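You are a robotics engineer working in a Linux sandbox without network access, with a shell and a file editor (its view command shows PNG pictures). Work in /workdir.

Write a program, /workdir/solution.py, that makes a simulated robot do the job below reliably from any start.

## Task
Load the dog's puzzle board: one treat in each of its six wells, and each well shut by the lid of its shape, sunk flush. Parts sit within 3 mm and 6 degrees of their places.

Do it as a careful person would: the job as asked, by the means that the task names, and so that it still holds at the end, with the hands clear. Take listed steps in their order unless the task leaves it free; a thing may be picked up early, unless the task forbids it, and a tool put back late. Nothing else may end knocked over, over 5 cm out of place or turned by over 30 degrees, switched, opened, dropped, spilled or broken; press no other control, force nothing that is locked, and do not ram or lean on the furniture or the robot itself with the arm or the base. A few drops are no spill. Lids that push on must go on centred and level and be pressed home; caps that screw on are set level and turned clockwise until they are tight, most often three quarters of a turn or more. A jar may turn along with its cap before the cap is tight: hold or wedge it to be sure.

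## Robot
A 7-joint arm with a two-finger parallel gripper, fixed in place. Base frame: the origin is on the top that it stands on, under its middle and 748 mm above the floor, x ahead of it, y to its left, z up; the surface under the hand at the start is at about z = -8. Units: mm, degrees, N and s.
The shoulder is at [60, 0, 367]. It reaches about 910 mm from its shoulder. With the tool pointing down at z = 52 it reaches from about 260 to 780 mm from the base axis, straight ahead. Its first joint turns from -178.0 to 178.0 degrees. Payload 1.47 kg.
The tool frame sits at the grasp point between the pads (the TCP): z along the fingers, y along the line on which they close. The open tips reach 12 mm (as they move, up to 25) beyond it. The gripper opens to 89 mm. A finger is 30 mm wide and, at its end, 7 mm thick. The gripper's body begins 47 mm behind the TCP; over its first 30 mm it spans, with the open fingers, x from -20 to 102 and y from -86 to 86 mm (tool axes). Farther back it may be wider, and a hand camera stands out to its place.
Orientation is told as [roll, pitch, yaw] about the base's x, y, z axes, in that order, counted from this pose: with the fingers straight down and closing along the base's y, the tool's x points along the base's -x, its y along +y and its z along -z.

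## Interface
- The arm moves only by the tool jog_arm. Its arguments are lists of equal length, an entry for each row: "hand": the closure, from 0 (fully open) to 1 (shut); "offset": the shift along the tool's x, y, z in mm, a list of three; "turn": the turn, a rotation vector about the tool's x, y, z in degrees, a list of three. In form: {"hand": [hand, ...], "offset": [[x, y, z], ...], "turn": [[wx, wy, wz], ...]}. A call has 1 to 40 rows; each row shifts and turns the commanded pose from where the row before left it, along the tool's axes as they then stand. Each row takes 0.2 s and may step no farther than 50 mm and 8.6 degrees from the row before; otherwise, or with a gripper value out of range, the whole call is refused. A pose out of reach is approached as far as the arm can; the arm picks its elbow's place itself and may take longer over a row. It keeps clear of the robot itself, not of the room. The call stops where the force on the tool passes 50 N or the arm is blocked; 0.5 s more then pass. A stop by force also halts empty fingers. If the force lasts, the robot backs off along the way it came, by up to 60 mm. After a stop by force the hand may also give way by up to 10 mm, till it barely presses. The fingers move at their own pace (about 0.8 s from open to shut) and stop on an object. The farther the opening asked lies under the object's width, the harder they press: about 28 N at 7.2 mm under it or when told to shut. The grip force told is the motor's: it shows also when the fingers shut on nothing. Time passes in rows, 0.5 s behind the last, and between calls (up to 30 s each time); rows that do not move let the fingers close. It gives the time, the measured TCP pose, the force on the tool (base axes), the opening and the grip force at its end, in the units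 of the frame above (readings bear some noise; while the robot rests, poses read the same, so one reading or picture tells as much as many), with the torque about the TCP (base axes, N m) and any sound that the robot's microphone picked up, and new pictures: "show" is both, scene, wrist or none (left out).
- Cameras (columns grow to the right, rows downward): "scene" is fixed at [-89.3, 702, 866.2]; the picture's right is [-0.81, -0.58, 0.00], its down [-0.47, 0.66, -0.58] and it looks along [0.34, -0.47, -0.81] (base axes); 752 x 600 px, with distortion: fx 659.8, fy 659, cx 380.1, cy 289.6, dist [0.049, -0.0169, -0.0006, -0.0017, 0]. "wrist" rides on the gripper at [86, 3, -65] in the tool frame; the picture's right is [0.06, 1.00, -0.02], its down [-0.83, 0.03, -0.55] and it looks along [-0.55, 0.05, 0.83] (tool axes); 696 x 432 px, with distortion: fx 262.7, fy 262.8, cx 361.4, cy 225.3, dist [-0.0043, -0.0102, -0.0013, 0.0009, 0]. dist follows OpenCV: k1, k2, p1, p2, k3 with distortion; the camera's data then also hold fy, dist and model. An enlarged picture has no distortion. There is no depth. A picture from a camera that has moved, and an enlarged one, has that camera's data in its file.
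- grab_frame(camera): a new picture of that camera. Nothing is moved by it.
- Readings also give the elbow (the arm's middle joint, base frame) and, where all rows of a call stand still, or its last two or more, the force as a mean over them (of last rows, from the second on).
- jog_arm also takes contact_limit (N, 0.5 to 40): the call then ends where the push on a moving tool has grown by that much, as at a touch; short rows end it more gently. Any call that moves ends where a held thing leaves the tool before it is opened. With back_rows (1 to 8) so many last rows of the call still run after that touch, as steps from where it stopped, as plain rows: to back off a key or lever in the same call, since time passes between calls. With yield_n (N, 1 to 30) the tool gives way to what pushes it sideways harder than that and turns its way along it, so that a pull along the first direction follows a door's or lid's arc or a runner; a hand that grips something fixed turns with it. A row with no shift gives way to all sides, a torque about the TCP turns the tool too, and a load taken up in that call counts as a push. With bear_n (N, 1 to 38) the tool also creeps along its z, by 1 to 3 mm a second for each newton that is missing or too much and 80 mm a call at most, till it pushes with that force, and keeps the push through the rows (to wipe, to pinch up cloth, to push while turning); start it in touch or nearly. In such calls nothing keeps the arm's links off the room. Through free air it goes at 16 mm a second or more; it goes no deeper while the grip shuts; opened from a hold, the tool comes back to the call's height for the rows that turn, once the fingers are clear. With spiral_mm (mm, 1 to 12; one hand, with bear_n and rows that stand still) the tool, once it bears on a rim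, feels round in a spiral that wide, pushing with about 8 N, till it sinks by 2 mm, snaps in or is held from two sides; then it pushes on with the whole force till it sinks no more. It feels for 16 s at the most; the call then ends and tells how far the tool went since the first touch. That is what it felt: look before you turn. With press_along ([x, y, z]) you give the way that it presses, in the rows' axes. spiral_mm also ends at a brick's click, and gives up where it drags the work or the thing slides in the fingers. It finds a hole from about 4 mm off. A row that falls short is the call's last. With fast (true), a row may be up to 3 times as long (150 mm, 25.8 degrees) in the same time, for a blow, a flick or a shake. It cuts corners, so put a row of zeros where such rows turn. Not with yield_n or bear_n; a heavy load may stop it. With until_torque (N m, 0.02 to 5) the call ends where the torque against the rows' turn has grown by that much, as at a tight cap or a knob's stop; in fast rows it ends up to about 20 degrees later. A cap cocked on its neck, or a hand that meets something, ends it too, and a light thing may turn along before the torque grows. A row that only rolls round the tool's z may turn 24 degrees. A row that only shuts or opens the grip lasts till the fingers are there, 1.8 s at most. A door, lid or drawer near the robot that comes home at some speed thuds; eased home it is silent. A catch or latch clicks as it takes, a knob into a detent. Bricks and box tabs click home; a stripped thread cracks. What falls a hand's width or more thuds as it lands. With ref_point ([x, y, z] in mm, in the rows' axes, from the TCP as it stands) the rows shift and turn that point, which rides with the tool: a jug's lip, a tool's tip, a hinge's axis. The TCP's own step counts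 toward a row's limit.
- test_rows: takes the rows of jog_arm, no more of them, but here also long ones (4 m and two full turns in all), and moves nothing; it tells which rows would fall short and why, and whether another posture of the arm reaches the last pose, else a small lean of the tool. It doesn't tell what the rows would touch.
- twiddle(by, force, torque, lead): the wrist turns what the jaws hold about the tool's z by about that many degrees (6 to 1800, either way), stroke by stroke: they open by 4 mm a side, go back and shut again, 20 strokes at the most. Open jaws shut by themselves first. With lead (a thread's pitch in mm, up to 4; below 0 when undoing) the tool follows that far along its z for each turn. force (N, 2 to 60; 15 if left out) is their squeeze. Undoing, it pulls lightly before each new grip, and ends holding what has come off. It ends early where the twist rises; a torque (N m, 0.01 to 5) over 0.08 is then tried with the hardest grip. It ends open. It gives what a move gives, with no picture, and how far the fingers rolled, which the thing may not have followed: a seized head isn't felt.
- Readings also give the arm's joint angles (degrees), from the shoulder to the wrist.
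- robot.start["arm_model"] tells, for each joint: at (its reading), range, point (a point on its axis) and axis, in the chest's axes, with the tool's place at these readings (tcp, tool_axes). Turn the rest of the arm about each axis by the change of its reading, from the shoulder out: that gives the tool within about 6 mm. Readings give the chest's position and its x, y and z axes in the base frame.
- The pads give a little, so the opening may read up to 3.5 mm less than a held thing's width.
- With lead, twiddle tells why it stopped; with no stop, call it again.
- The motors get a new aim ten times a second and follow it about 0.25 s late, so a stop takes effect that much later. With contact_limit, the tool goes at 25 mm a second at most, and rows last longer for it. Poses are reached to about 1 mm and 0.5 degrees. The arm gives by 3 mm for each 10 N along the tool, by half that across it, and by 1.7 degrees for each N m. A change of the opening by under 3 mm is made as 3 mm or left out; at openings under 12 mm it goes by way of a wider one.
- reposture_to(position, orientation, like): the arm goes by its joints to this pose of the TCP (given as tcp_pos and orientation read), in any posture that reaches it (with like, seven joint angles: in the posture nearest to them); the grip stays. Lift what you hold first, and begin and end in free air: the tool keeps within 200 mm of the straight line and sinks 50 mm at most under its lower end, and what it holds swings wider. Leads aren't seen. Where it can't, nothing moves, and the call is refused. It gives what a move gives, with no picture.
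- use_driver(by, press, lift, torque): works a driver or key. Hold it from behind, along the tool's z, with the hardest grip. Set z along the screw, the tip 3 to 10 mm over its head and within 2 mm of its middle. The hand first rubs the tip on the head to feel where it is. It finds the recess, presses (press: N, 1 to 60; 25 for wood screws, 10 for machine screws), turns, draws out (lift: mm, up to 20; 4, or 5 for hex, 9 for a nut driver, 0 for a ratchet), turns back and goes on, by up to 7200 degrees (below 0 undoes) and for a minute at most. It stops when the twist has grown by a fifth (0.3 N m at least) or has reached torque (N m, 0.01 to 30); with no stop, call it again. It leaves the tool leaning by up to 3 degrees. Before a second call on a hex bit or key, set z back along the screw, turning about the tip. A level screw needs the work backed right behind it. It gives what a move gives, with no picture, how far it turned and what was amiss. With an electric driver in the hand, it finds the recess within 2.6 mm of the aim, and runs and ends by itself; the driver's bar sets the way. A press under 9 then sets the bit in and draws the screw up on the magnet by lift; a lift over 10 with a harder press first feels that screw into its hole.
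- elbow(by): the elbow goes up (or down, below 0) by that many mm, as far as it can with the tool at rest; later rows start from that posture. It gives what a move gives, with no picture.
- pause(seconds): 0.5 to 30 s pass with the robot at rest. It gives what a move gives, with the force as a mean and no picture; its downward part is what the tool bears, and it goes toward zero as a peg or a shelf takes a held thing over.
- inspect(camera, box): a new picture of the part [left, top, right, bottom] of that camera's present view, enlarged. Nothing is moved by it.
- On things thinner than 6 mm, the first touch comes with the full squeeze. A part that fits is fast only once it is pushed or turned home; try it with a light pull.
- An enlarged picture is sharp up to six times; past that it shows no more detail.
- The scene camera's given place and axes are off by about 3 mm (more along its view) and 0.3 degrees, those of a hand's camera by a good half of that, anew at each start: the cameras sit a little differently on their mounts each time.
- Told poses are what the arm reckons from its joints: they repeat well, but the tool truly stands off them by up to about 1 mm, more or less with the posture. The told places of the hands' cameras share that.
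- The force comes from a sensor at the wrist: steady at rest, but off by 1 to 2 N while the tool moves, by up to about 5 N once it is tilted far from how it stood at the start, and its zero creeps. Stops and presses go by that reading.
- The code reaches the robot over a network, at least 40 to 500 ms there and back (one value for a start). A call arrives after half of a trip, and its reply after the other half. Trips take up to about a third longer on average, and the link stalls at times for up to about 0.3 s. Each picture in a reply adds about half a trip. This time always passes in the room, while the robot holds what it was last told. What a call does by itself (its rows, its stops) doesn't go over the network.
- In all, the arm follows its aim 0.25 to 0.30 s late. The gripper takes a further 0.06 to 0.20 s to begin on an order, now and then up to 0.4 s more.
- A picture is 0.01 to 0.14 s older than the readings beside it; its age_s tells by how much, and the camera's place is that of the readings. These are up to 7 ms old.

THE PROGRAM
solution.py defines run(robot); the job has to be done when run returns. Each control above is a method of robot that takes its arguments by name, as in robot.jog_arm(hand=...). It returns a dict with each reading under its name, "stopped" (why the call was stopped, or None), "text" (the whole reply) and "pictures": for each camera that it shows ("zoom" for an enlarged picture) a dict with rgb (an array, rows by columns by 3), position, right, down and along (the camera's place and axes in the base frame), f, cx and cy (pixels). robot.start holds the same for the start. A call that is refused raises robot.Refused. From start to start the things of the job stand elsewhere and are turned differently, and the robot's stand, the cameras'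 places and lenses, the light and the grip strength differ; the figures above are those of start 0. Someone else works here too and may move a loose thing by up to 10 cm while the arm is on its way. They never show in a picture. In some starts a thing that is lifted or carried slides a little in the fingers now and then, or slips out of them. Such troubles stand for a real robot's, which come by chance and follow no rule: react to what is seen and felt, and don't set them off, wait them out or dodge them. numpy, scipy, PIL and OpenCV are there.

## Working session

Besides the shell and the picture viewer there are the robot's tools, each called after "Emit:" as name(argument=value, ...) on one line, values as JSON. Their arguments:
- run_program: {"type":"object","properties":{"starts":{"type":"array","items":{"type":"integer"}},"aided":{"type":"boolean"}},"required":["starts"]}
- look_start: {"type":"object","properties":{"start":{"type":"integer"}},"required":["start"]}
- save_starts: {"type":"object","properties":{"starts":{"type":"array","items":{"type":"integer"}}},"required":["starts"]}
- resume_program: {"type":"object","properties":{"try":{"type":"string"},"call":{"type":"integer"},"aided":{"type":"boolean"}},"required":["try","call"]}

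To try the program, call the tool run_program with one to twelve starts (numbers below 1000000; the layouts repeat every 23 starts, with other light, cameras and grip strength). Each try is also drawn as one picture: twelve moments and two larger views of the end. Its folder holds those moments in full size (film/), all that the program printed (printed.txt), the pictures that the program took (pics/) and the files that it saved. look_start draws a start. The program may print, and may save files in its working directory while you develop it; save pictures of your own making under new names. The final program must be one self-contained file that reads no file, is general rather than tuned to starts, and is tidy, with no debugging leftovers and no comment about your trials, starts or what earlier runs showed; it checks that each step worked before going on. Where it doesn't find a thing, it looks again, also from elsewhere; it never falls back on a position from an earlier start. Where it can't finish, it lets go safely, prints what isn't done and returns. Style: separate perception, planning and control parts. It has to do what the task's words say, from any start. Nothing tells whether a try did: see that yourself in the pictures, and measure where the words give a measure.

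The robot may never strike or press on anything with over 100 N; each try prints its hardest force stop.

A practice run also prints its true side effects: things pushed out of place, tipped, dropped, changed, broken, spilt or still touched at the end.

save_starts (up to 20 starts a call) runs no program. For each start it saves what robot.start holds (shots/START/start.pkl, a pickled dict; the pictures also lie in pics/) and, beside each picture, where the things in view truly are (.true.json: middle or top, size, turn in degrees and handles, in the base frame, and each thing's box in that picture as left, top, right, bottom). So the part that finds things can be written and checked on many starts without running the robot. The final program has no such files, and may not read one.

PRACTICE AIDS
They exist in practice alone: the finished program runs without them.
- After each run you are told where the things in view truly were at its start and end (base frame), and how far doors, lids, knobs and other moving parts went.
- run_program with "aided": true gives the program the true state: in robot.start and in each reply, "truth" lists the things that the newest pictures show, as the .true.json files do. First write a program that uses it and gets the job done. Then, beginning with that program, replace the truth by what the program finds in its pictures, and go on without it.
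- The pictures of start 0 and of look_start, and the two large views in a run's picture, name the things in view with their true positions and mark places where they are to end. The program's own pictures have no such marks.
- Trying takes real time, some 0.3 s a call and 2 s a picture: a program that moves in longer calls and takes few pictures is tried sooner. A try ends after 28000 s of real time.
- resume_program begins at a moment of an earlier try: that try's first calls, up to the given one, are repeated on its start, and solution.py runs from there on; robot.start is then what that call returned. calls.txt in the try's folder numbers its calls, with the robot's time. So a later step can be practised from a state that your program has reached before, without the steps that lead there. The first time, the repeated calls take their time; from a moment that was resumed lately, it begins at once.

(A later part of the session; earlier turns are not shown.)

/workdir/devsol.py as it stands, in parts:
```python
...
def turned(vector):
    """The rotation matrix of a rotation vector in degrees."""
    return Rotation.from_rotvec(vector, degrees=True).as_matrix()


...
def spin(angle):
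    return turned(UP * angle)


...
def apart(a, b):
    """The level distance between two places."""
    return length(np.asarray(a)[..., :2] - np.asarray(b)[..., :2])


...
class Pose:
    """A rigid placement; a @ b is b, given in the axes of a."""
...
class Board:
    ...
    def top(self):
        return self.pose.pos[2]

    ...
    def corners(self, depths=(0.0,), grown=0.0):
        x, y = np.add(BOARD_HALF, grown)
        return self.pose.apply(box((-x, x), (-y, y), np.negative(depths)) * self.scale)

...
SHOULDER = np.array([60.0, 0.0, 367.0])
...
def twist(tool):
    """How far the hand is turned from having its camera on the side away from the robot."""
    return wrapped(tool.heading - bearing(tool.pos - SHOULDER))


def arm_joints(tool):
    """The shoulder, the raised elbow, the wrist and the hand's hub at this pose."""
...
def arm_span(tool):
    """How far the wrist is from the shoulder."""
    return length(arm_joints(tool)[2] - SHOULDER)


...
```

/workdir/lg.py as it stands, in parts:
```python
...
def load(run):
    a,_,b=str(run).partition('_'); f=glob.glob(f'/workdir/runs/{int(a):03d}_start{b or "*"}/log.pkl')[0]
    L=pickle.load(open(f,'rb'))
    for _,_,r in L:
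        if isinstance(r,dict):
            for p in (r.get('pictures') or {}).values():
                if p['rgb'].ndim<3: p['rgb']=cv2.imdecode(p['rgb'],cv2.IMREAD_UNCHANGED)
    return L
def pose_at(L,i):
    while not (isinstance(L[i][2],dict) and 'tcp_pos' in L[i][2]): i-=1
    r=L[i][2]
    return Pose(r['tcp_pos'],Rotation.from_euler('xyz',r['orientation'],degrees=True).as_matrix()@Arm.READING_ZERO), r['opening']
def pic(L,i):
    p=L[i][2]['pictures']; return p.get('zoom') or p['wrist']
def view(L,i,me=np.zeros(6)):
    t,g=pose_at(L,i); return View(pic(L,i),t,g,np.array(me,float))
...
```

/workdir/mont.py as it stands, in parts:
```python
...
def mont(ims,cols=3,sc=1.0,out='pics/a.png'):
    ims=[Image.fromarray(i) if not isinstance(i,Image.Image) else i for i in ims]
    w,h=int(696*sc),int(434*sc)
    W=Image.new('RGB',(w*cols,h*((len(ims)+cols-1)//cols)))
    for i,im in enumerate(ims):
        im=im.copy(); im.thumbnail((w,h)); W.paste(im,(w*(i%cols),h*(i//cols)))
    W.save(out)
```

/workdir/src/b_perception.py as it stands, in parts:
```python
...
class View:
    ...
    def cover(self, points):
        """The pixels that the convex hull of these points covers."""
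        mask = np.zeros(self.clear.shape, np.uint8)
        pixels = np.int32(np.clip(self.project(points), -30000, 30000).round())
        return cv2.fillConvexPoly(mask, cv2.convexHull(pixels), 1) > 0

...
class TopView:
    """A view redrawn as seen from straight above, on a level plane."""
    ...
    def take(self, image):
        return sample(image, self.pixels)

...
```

```bash
cd /workdir && cat drop_extra.py build.sh lg.py pk.py ed.py mont.py && cat src/z_dev.py && cat bench2.py && ls
```

```text
_rng = np.random.default_rng(5)
_travel = Job.travel
_dropped = {"last": None, "n": 0}
P_LID, P_TREAT, MOST = 0.6, 0.5, 7
def _drop_travel(self, goal, gap=None):
    global _rng
    if _dropped["last"] is None:
        _rng = np.random.default_rng(int(self.robot.start["pictures"]["wrist"]["rgb"].sum()))
        _dropped["last"] = 0
    if self.held is not None and self.board.covers(goal.pos, 60) and apart(goal.pos, self.arm.pose.pos) > 100:
        lid = self.held.shape is not None
        if _rng.random() < (P_LID if lid else P_TREAT) and _dropped["n"] < (MOST if lid else 3):
            route = plan_route(self.space(), self.arm.aim, goal)
            near = [i for i, p in enumerate(route) if self.board.covers(p.pos, 40)] or [len(route) - 1]
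            cut = max(1, int(_rng.choice(near)) - 1)
            steps = [a.inverse() @ b for a, b in itertools.pairwise([self.arm.aim] + route[:cut + 3])][:40]
            hand = [1 - (self.arm.gap if i < cut else self.held.width + 8) / FULL_GAP for i in range(len(steps))]
            r = self.robot.jog_arm(hand=[float(h) for h in hand], offset=[s.pos.tolist() for s in steps], turn=[turn_of(s.rot).tolist() for s in steps], show="both")
            self.arm.aim = None; self.arm.read(r); _dropped["n"] += 1
            nm = self.held.shape.name if lid else "dog treat"
            c = [t for t in r["truth"] if t["name"].startswith(nm)]
            t = min(c, key=lambda t: apart(t["centre"], route[cut].pos), default=None)
            note("DROPPED " + nm, local=None if t is None else self.board.pose.inverse().apply(t["centre"]).round(), tilt=t and t["tilt"])
            self.arm.set_gap(self.arm.gap)
            self.check_hold()
    _travel(self, goal, gap)
Job.travel = _drop_travel
#!/bin/bash
# build.sh dev [extra] | final
cd /workdir
if [ "$1" = final ]; then cat src/[a-e]_*.py | grep -v '# DEV$' > solution.py
else cat src/[a-e]_*.py $2 src/z_dev.py > solution.py; fi
cat src/[a-e]_*.py src/z_dev.py > devsol.py
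python3 -c "import ast;ast.parse(open('/workdir/solution.py').read())"
import pickle,cv2,glob,numpy as np
from devsol import *
import devsol
from mont import mont
def load(run):
    a,_,b=str(run).partition('_'); f=glob.glob(f'/workdir/runs/{int(a):03d}_start{b or "*"}/log.pkl')[0]
    L=pickle.load(open(f,'rb'))
    for _,_,r in L:
        if isinstance(r,dict):
            for p in (r.get('pictures') or {}).values():
                if p['rgb'].ndim<3: p['rgb']=cv2.imdecode(p['rgb'],cv2.IMREAD_UNCHANGED)
    return L
def pose_at(L,i):
    while not (isinstance(L[i][2],dict) and 'tcp_pos' in L[i][2]): i-=1
    r=L[i][2]
    return Pose(r['tcp_pos'],Rotation.from_euler('xyz',r['orientation'],degrees=True).as_matrix()@Arm.READING_ZERO), r['opening']
def pic(L,i):
    p=L[i][2]['pictures']; return p.get('zoom') or p['wrist']
def view(L,i,me=np.zeros(6)):
    t,g=pose_at(L,i); return View(pic(L,i),t,g,np.array(me,float))
def draw(v,pts=None,solid=None,pose=None,im=None):
    im=np.uint8(v.rgb).copy() if im is None else im
    if solid is not None:
        for part in solid:
            h=cv2.convexHull(np.int32(v.project(pose.apply(part))*16)); cv2.polylines(im,[h],True,(0,255,255),1,cv2.LINE_AA,4)
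    if pts is not None:
        for p in pts: cv2.circle(im,tuple(np.int32(p*16)),20,(255,255,255),-1,cv2.LINE_AA,4)
    return im
"""Collect rectified pocket patches from the logs."""
from lg import *
import re,pickle,sys
from brief import vec,num
def boards(run):
    a,_,b=run.partition('_'); wells=None; me=np.zeros(6); out=[]
    for s in open(f'runs/{int(a):03d}_start{b}/notes.txt'):
        m=re.match(r'\[(\d+) t=\d+\] (\w+)',s)
        if not m: continue
        i,tag=int(m.group(1)),m.group(2)
        if tag in('find_board','calibrate'):
            if "wells=[" in s:
                ws=eval(s.split('wells=')[1]); wells=[Well(next(x for x in SHAPES if x.name.startswith(n)),Pose(WELL_PLACES[j],spin(h))) for j,(n,h) in enumerate(ws)]
            B=Board(Pose(vec(s,tag+' '),spin(num(s,' h='))),num(s,' k='),wells)
            if tag=='calibrate': me=vec(s,'mount=')
        if wells: out.append((i,tag,s,B,me))
    return out
if __name__=='__main__':
    D={}
    for run in sys.argv[2:]:
        L=load(run); rec=[]; tc=[]; first=None
        for i,tag,s,B,me in boards(run):
            if tag=='recognise' and 'dog treat' in s:
                v=view(L,i,me); p=vec(s,'treat ')+UP*12
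                tc.append(np.median(sample(v.rgb,v.project(p+polygon(3.))),axis=0))
            if tag=='find_board' and first is None:
                first=i; v=view(L,i,me)
                for w in B.wells: rec.append((i,w.shape.name,'top0',sample(v.rgb,v.project(B.seat(w).apply(level_grid(np.zeros(3),90,.5)*B.scale)))))
            if tag=='pocket':
                w=next(w for w in B.wells if w.shape.name in s); v=view(L,i,me)
                rec.append((i,w.shape.name,'top' if v.camera.pos[2]>280 else 'near',sample(v.rgb,v.project(B.seat(w).apply(level_grid(np.zeros(3),90,.5)*B.scale)))))
        D[run]=(np.array(tc),rec)
    pickle.dump(D,open('pockets.pkl','wb'))
def sub(f,a,b,n=1):
    import glob
    f=glob.glob(f'/workdir/src/{f}_*.py')[0]; s=open(f).read()
    assert s.count(a)==n,(s.count(a),a)
    open(f,'w').write(s.replace(a,b))
def between(f,a,b,new):
    import glob
    f=glob.glob(f'/workdir/src/{f}_*.py')[0]; s=open(f).read()
    assert s.count(a)==1,(s.count(a),a)
    i=s.index(a); j=s.index(b,i+1) if b else len(s)
    open(f,'w').write(s[:i]+new+s[j:])
import pickle,sys
from PIL import Image
def mont(ims,cols=3,sc=1.0,out='pics/a.png'):
    ims=[Image.fromarray(i) if not isinstance(i,Image.Image) else i for i in ims]
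    w,h=int(696*sc),int(434*sc)
    W=Image.new('RGB',(w*cols,h*((len(ims)+cols-1)//cols)))
    for i,im in enumerate(ims):
        im=im.copy(); im.thumbnail((w,h)); W.paste(im,(w*(i%cols),h*(i//cols)))
    W.save(out)


# ---- development wrapper
import pickle as _pk, time as _time, traceback as _tb
np.set_printoptions(precision=2, suppress=True, linewidth=200)
_D = {"n": 0, "truth": None, "log": [], "t": 0}
def _fmt(v):
    return f"{v:.2f}" if isinstance(v, (float, np.floating)) else str(v)
def note(tag, obj=None, **kw):
    s = f"[{_D['n']} t={_D['t']:.0f}] {tag}"
    T = _D["truth"] or []
    if isinstance(obj, Thing):
        nm = obj.shape.name if obj.shape else "dog treat"
        s += f" {nm} {obj.pose.pos} h={obj.pose.heading:.1f} tilt={obj.pose.tilt:.1f}"
        pts = np.vstack(obj.solid); mid = (pts.max(0) + pts.min(0)) / 2; mid[2] = pts[:, 2].max() / 2
        c = [t for t in T if t["name"].startswith(nm)]
        if c:
            t = min(c, key=lambda t: apart(t["centre"], obj.pose.pos)); per = obj.shape.period if obj.shape else 90
            k = round((t["yaw"] - obj.pose.heading) / per) * per
            s += f" ERR {obj.pose.apply(spin(k) @ mid) - t['centre']} {obj.pose.heading + k - t['yaw']:.1f} truetilt {t['tilt']}"
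    elif isinstance(obj, Board):
        s += f" {obj.pose.pos} h={obj.pose.heading:.2f} k={obj.scale:.4f}"
        if tag == "calibrate":
            s += "".join(f" TRUE {t['centre'][:2]} {t['foot_top_z']} {t['yaw']} {t['size'][0]/310:.4f}" for t in T if "board" in t["name"])
    elif isinstance(obj, TableMap):
        s += " L" + str([tuple(map(int, p.pos[:2])) for p in obj.of_kind(True)]).replace(" ", "") + " T" + str([tuple(map(int, p.pos[:2])) for p in obj.of_kind(False)]).replace(" ", "")
    print(s, *[f"{k}={_fmt(v)}" for k, v in kw.items()], file=_D.get("out"))
class _Rec:
    def __init__(s, robot):
        s.r = robot; s.start = robot.start; s.Refused = robot.Refused; _D["log"].append(("start", {}, robot.start))
    def __getattr__(s, name):
        def call(**kw):
            _D["n"] += 1
            try:
                r = getattr(s.r, name)(**kw)
            except s.r.Refused as e:
                _D["log"].append((name, kw, str(e))); note("REFUSED " + name, why=str(e)); raise
            _D["log"].append((name, kw, r)); _D["t"] = r.get("t", _D["t"])
            if r.get("pictures"): _D["truth"] = r.get("truth")
            if r.get("stopped") and "as was asked" not in r["stopped"]: note("STOPPED", why=r["stopped"])
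            extra = [l for l in r["text"].split("\n") if "sound" in l or "heard" in l or "spiral" in l or "short" in l]
            if extra: note("TEXT", text=extra)
            return r
        return call
_run = run
def run(robot):
    import sys
    t0 = _time.process_time(); _D["out"] = open("notes.txt", "w"); real = sys.stdout
    class Tee:
        def write(s, x): real.write(x); _D["out"].write(x)
        def flush(s): real.flush()
    sys.stdout = Tee()
    try:
        _run(_Rec(robot))
    finally:
        print(f"cpu {_time.process_time() - t0:.0f}s"); sys.stdout = real; _D["out"].close()
        for _, _, r in _D["log"]:
            for p in (r.get("pictures") or {}).values() if isinstance(r, dict) else ():
                p["rgb"] = cv2.imencode(".png", p["rgb"])[1]
        _pk.dump(_D["log"], open("log.pkl", "wb"))
from pk import *
from multiprocessing import Pool
cv2.setNumThreads(1)
def work(run):
    L=load(run); out=[]
    for i,tag,s,B,me in boards(run):
        if tag=='map':
            while L[i][0]!='grab_frame': i-=1
            v=view(L,i,me); T=L[i][2]['truth']
            for w in B.wells:
                if any('lid' in t['name'] and apart(t['centre'],B.mouth(w).pos)<15 for t in T): w.lid=1
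            m=TableMap(); m.on_board=True
            f=[(sp.is_lid,np.int32(sp.pos[:2]).tolist()) for sp in m.update(v,B) if B.covers(sp.pos) and not any(apart(sp.pos,t['centre'])<20 and 'board' not in t['name'] and t['centre'][2]>B.top for t in T)]
            if f: out.append((run,i,f))
    return out
for o in Pool(2).map(work,sys.argv[1:]):
    for x in o: print(x)
bench.py
bench2.py
brief.py
build.sh
col.py
col2.py
col3.py
devsol.py
drop_extra.py
dump.py
e1.py
e2.py
e3.py
e4.py
e5.py
ed.py
fitb.py
fitl.py
geo.py
h1.py
h2.py
h3.py
h4.py
hall.sh
held.pkl
held_set.py
lg.py
mont.py
ov.py
pics
pk.py
pk2.py
pk3.py
pk4.py
pk5.py
plate.py
pockets.pkl
pockets2.pkl
rec.pkl
replay.py
runs
shots
show.py
solution.py
src
src_bak14
start0
t1.py
t2.py
t3.py
t4.py
t5.py
t6.py
t7.py
t8.py
xlib.py
```

```bash
cd /workdir && cat bench.py brief.py; cp -r src src_bak16
```

```text
"""Spots and board on all logged wide views."""
from lg import *
import json,os,sys
from multiprocessing import Pool
cv2.setNumThreads(1)
def cases(key):
    if isinstance(key,int):
        d=pickle.load(open(f'shots/{key}/start.pkl','rb'))
        T=list({(t['name'],tuple(t['centre'])):t for c in('scene','wrist') for t in json.load(open(f'shots/{key}/pics/000_{c}.true.json'))['things']}.values())
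        yield f's{key}',view([('start',{},d)],0),T,T
    else:
        L=load(key)
        for i,(n,kw,r) in enumerate(L):
            if n=='grab_frame' and r.get('truth'): yield f'{key}:{i}',view(L,i),r['truth'],r['truth']+L[0][2]['truth']
def true_board(T,T0):
    b=[t for t in T0 if 'board' in t['name']][0]
    B=Board(Pose([*b['centre'][:2],b['foot_top_z'][1]],spin(b['yaw'])),b['size'][0]/310,[Well(SHAPES[0],Pose(p)) for p in WELL_PLACES])
    for w in B.wells:
        for t in T:
            if 'lid' in t['name'] and apart(t['centre'],B.mouth(w).pos)<15:
                w.lid=1; w.shape=next(s for s in SHAPES if t['name'].startswith(s.name)); w.place=Pose(w.place.pos,spin(t['yaw']-b['yaw']))
    return B
def work(key):
    out=[]; n=0
    for name,v,T,T0 in cases(key):
        B=true_board(T,T0); z=12+B.foot; h=v.camera.pos[2]-z; top=TopView(v,z,h/250)
        m=TableMap(); m.on_board='onboard' in sys.argv; f=m.update(v,B)
        P=[t for t in T if 'board' not in t['name'] and 'tray' not in t['name']]
        hit=lambda sp,t:apart(sp.pos,t['centre'])<24 and sp.is_lid==('lid' in t['name'])
        want=[t for t in P if not B.covers(t['centre']) and apart(t['centre'],v.camera.pos)<1.0*h and top.at(top.seen,np.array(t['centre'])+polygon(40. if 'lid' in t['name'] else 18.)).min()>.5]
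        n+=len(want)
        miss=[t['name'][:5] for t in want if not any(hit(sp,t) for sp in f)]
        false=[('L' if sp.is_lid else 'T')+('B' if B.covers(sp.pos) else '')+str(np.int32(sp.pos[:2])) for sp in f if not any(hit(sp,t) for t in P)]
        sc=None
        if 'board' in sys.argv and h>300 and apart(B.pose.pos,v.camera.pos)<.9*h and v.sees(B.corners()).all():
            sc,bb=spot_board(v,33.,(0.93,1.,1.07)); sc=(round(sc,2),int(apart(bb.pose.pos,B.pose.pos)))
            if sc[0]>1.5 and sc[1]<15: sc=None
        elif 'board' in sys.argv and h>300:
            sc,bb=spot_board(v,33.,(0.93,1.,1.07)); sc=('partial',round(sc,2),int(apart(bb.pose.pos,B.pose.pos)))
            if sc[1]<.7 or sc[2]<25: sc=None
        if miss or false or sc: out.append(f"{name} h={h:.0f} "+(f'miss {miss} ' if miss else '')+(f'false {false} ' if false else '')+(f'board {sc}' if sc else ''))
    return out,n
if __name__=='__main__':
    keys=sorted(map(int,os.listdir('shots')))+[f"{int(d[:3])}_{d[9:]}" for d in sorted(os.listdir('runs')) if int(d[:3])>=7 and d not in('009_start5','009_start11','007_start1','007_start2') and os.path.exists(f'runs/{d}/log.pkl')]
    N=0
    for out,n in Pool(2).map(work,keys):
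        N+=n
        for o in out: print(o[:200])
    print('things',N)
"""Summarise notes: only what is unusual."""
import sys,re,glob,numpy as np
def vec(s,k):
    m=re.search(re.escape(k)+r'\[([^\]]*)\]',s); return np.array(m.group(1).split(),float) if m else None
def num(s,k):
    m=re.search(re.escape(k)+r'(-?[\d.]+)',s); return float(m.group(1)) if m else None
for f in [] if __name__!="__main__" else sorted(glob.glob(f'runs/{int(sys.argv[1]):03d}_start{sys.argv[2] if len(sys.argv)>2 else "*"}/notes.txt')):
    print('==',f); el=0
    for s in open(f):
        s=s.rstrip(); tag=s.split('] ',1)[-1].split(' ')[0] if s.startswith('[') else ''
        a=num(s,'agreement='); e=vec(s,'ERR '); show=True
        if tag in('map','survey','line','early','calibrate'): show=False
        elif tag=='elbow': show=False; el+=1
        elif tag=='spot_board': show=num(s,'score=')<1.5
        elif tag=='find_board': show=a<.85
        elif tag=='recognise': show=a<.8 or (e is not None and abs(e[:2]).max()>2.5) or 0<num(s,'next=')<num(s,'misfit=')+.5
        elif tag=='pin': show=a<.7 or (e is not None and abs(e).max()>2.5) or num(s,'tilt=')>3
        elif tag=='held': show=a<.8 or (e is not None and abs(e).max()>2.5) or abs(vec(s,'change=')).max()>2.5
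        elif tag=='sight_well': show=a<.8 or abs(vec(s,'change=')).max()>2
        elif tag=='drop': show=abs(vec(s,'err=')).max()>2.5
        elif tag=='pocket': show=.25<num(s,'contrast=')<.45 and 'covered' not in s
        elif tag=='lowered': show=num(s,'force=')>8 or vec(s,'err=')[2]>1.2
        elif tag=='closed': show=a<.83
        elif tag=='flush': show=abs(num(s,'proud='))>1
        elif tag=='sits': show=a<.7 or abs(vec(s,'off=')).max()>1.5 or abs(vec(s,'turn=')).max()>3
        if show and not s.startswith(('cpu','Done')): print(re.sub(r' +',' ',s)[:230])
```

```bash
cd /workdir && cat > v1.py <<'E'
from lg import *
ims=[]
for r,i in (('16_25',168),('16_31',146),('16_52',140),('16_27',340),('16_24',413)):
    L=load(r); ims.append(pic(L,i)['rgb']); print(r,L[i][0])
mont(ims,3,0.8)
E
python3 v1.py
```

```text
16_25 inspect
16_31 inspect
16_52 inspect
16_27 inspect
16_24 inspect
```

View /workdir/pics/a.png

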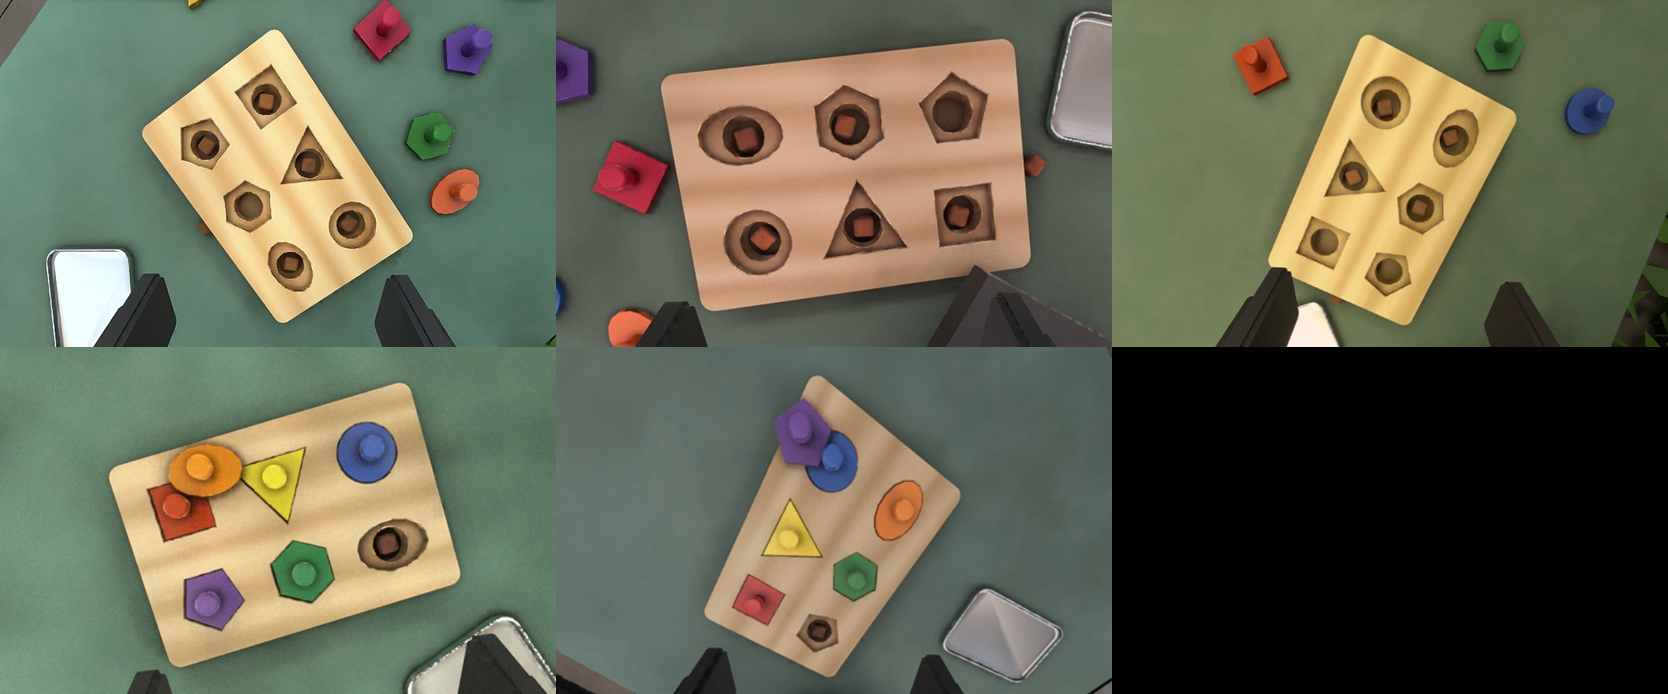

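```bash
cd /workdir && cat > v2.py <<'E'
from lg import *
L=load('16_52')
for i in range(54,64):
    n,kw,r=L[i]
    if 'joint angles' in r:
        p,_=pose_at(L,i); print(i,n,len(kw.get('hand',[])),p.pos.round(),'tw',round(twist(p)),'lean',round(180-p.tilt),'span',round(arm_span(p)),r['joint angles'],r['stopped'])
p,_=pose_at(L,59); kw=L[60][1]
for o,t in zip(kw['offset'],kw['turn']):
    p=p@Pose(o,turned(t)); print(p.pos.round(),'tw',round(twist(p)),'lean',round(180-p.tilt),'span',round(arm_span(p)),round(apart(arm_joints(p)[2],SHOULDER)))
v=view(L,8); b=[t for t in L[8][2]['truth'] if 'board' in t['name']][0]
B=Board(Pose([*b['centre'][:2],b['foot_top_z'][1]],spin(b['yaw'])),b['size'][0]/310)
m=v.cover(B.corners(grown=-5))&v.clear
print(np.percentile(v.colour[m],[5,25,50,75,95],axis=0), np.percentile(v.light[m],[5,25,50,75,95]))
E
python3 v2.py
```

```text
55 jog_arm 18 [342. 170. 128.] tw 68 lean 24 span 232 [-20.0, 0.0, 43.9, 157.6, 56.1, 28.0, -127.0] None
57 jog_arm 4 [314. 107. 128.] tw 85 lean 24 span 208 [-24.7, -7.0, 37.1, 162.9, 51.5, 37.0, -141.9] None
60 jog_arm 17 [308. 121. 113.] tw 48 lean 17 span 161 [-18.4, -8.4, 49.9, 168.3, 76.2, 17.9, -116.1] stopped in row 8: the arm was blocked (arm near the robot's body); the commanded pose is now the measured one
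61 jog_arm 1 [308. 121. 125.] tw 48 lean 17 span 160 [-17.9, -14.1, 49.2, 169.3, 72.7, 22.8, -111.9] None
62 jog_arm 13 [483. 207. 430.] tw 0 lean 28 span 378 [-26.3, -31.7, 43.9, 130.4, 34.0, 48.7, -25.2] None
63 reposture_to 0 [483. 207. 429.] tw 0 lean 28 span 378 [26.7, -21.8, -0.6, 132.2, -0.2, 41.5, 0.1] None
[314. 107. 128.] tw 85 lean 24 span 208 208
[313. 110. 125.] tw 78 lean 22 span 194 194
[312. 113. 122.] tw 70 lean 21 span 182 181
[311. 117. 118.] tw 62 lean 19 span 172 171
[309. 120. 115.] tw 54 lean 18 span 165 163
[308. 123. 112.] tw 46 lean 16 span 161 158
[307. 126. 109.] tw 38 lean 15 span 159 156
[306. 130. 106.] tw 30 lean 13 span 159 156
[304. 133. 103.] tw 22 lean 12 span 162 158
[303. 136.  99.] tw 14 lean 10 span 166 162
[301. 139.  96.] tw 6 lean 8 span 172 168
[300. 142.  93.] tw -2 lean 7 span 178 174
[298. 145.  90.] tw -10 lean 5 span 186 182
[297. 148.  87.] tw -18 lean 4 span 193 189
[295. 152.  83.] tw -25 lean 2 span 200 196
[294. 155.  80.] tw -33 lean 0 span 207 203
[294. 155.  80.] tw -33 lean 0 span 207 203
[[0.   0.29]
 [0.06 0.33]
 [0.12 0.35]
 [0.31 0.38]
 [0.4  0.43]] [4.66 5.19 5.38 5.43 5.48]
```

```bash
cd /workdir && sed -i 's/w.lid=1/w.shut=True/' bench.py bench2.py && ./build.sh dev && (time python3 bench.py board onboard > /tmp/b_old.txt); wc -l /tmp/b_old.txt; grep -c 'board (' /tmp/b_old.txt; grep 'board (' /tmp/b_old.txt | sed 's/miss.*board/board/; s/false.*board/board/' | head -70
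```

```text
Still running in the background as job /tmp/bash_jobs.1000/8e80a60af9b8 (pid 5434).
```

```bash
cat /tmp/bash_jobs.1000/8e80a60af9b8/stdout | cut -c1-80 | paste - - | head -40; cat /tmp/bash_jobs.1000/8e80a60af9b8/stderr; nproc; uptime
```

```text
334 /tmp/b_old.txt	87
s5 h=312 board ('partial', 1.12, 72)	s235 h=326 board ('partial', 0.89, 73)
7_3:2 h=526 board ('partial', 0.88, 98)	13_120:2 h=524 board ('partial', 1.16, 54)
14_120:2 h=524 board ('partial', 1.16, 54)	14_258:8 h=523 board ('partial', 0.75, 73)
14_258:171 h=523 board ('partial', 0.74, 1227)	14_258:189 h=523 board ('partial', 0.72, 1228)
14_258:221 h=524 board ('partial', 0.76, 1261)	14_258:239 h=524 board ('partial', 0.86, 61)
14_258:256 h=524 board ('partial', 0.73, 1226)	14_258:270 h=524 board ('partial', 0.72, 1227)
14_258:284 h=523 board ('partial', 0.71, 1227)	14_258:298 h=523 board ('partial', 0.73, 1227)
14_258:312 h=523 board ('partial', 0.71, 1226)	14_258:341 h=523 board ('partial', 0.72, 1227)
14_258:351 h=522 board ('partial', 0.84, 62)	14_258:355 h=521 board ('partial', 0.7, 1226)
14_258:369 h=522 board ('partial', 0.7, 1229)	14_258:397 h=524 board ('partial', 0.74, 1228)
14_30:5 h=524 board ('partial', 0.87, 65)	14_30:9 h=523 board (1.45, 1)
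14_32:7 h=529 board ('partial', 0.77, 67)	14_534:7 h=528 board ('partial', 0.82, 69)
14_534:9 h=526 board ('partial', 0.89, 53)	14_534:187 h=528 board ('partial', 1.11, 68)
14_534:202 h=527 board ('partial', 1.11, 69)	14_534:217 h=527 board ('partial', 1.08, 69)
14_534:231 h=526 board ('partial', 1.08, 65)	14_534:245 h=529 board ('partial', 1.11, 70)
14_534:259 h=528 board ('partial', 1.09, 70)	14_534:273 h=528 board ('partial', 1.1, 69)
14_534:287 h=528 board ('partial', 1.14, 69)	14_534:302 h=527 board ('partial', 1.07, 68)
14_534:316 h=528 board ('partial', 1.08, 64)	14_534:330 h=529 board ('partial', 1.08, 70)
14_534:344 h=529 board ('partial', 1.11, 65)	14_534:358 h=528 board ('partial', 1.12, 70)
14_534:373 h=527 board ('partial', 1.08, 68)	14_534:387 h=527 board ('partial', 1.07, 69)
14_534:401 h=526 board ('partial', 1.12, 70)	15_258:8 h=523 board ('partial', 0.72, 73)
15_30:9 h=523 board (1.45, 1)	16_24:407 h=522 board ('partial', 1.0, 72)
16_24:421 h=524 board ('partial', 1.02, 73)	16_24:435 h=521 board ('partial', 1.01, 73)
16_24:449 h=520 board ('partial', 1.01, 75)	16_24:463 h=524 board ('partial', 1.0, 72)
16_24:477 h=522 board ('partial', 1.01, 72)	16_24:491 h=526 board ('partial', 1.01, 72)
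16_24:505 h=523 board ('partial', 1.05, 73)	16_24:519 h=522 board ('partial', 0.96, 74)
16_24:533 h=522 board ('partial', 1.0, 77)	16_24:547 h=520 board ('partial', 1.03, 71)
16_24:561 h=521 board ('partial', 1.0, 71)	16_25:172 h=521 board (1.22, 9)
16_25:186 h=521 board (1.2, 10)	16_25:200 h=523 board (1.2, 9)
16_25:214 h=520 board (1.23, 3)	16_25:228 h=521 board (1.2, 9)
16_25:242 h=521 board (1.21, 2)	16_25:257 h=521 board (1.21, 3)
16_25:272 h=524 board (1.19, 3)	16_25:286 h=521 board (1.19, 9)
16_25:290 h=519 board ('partial', 0.98, 71)	16_25:303 h=520 board (1.21, 9)
16_25:321 h=522 board (1.22, 9)	16_25:338 h=519 board (1.21, 9)
16_25:355 h=519 board (1.18, 4)	16_25:372 h=520 board (1.2, 10)

real	13m5.172s
user	18m30.002s
sys	0m5.661s
2
 14:49:39 up  2:41,  0 users,  load average: 0.26, 0.85, 0.91
```

```bash
cd /workdir && cat > v3.py <<'E'
from lg import *
ims=[]
for r,i,z in (('16_52',8,33),('16_25',172,33),('15_30',9,33)):
    L=load(r); v=view(L,i); top=TopView(v,z,2.5)
    brightest = cv2.morphologyEx(top.light, cv2.MORPH_CLOSE, np.ones((33, 33)))
    redness, yellowness = top.colour[..., 0], top.colour[..., 1]
    a=(redness > -0.07) & (redness < 0.45) & (yellowness > -0.02) & (yellowness < 0.55)
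    b=top.light > brightest - 0.25; c=(~top.table | (top.light > np.log(240)))
    print(top.table_colour,np.median(top.light[top.table]))
    ims+=[np.uint8(top.take(v.rgb)),np.uint8(np.dstack([a,b,c])*255)]
mont([cv2.resize(i,(430,430)) for i in ims],2,0.75)
E
python3 v3.py
```

```text
[-0.04  0.3 ] 4.908256
[-0.18  0.11] 4.8968625
[-0.19  0.18] 4.860402
```

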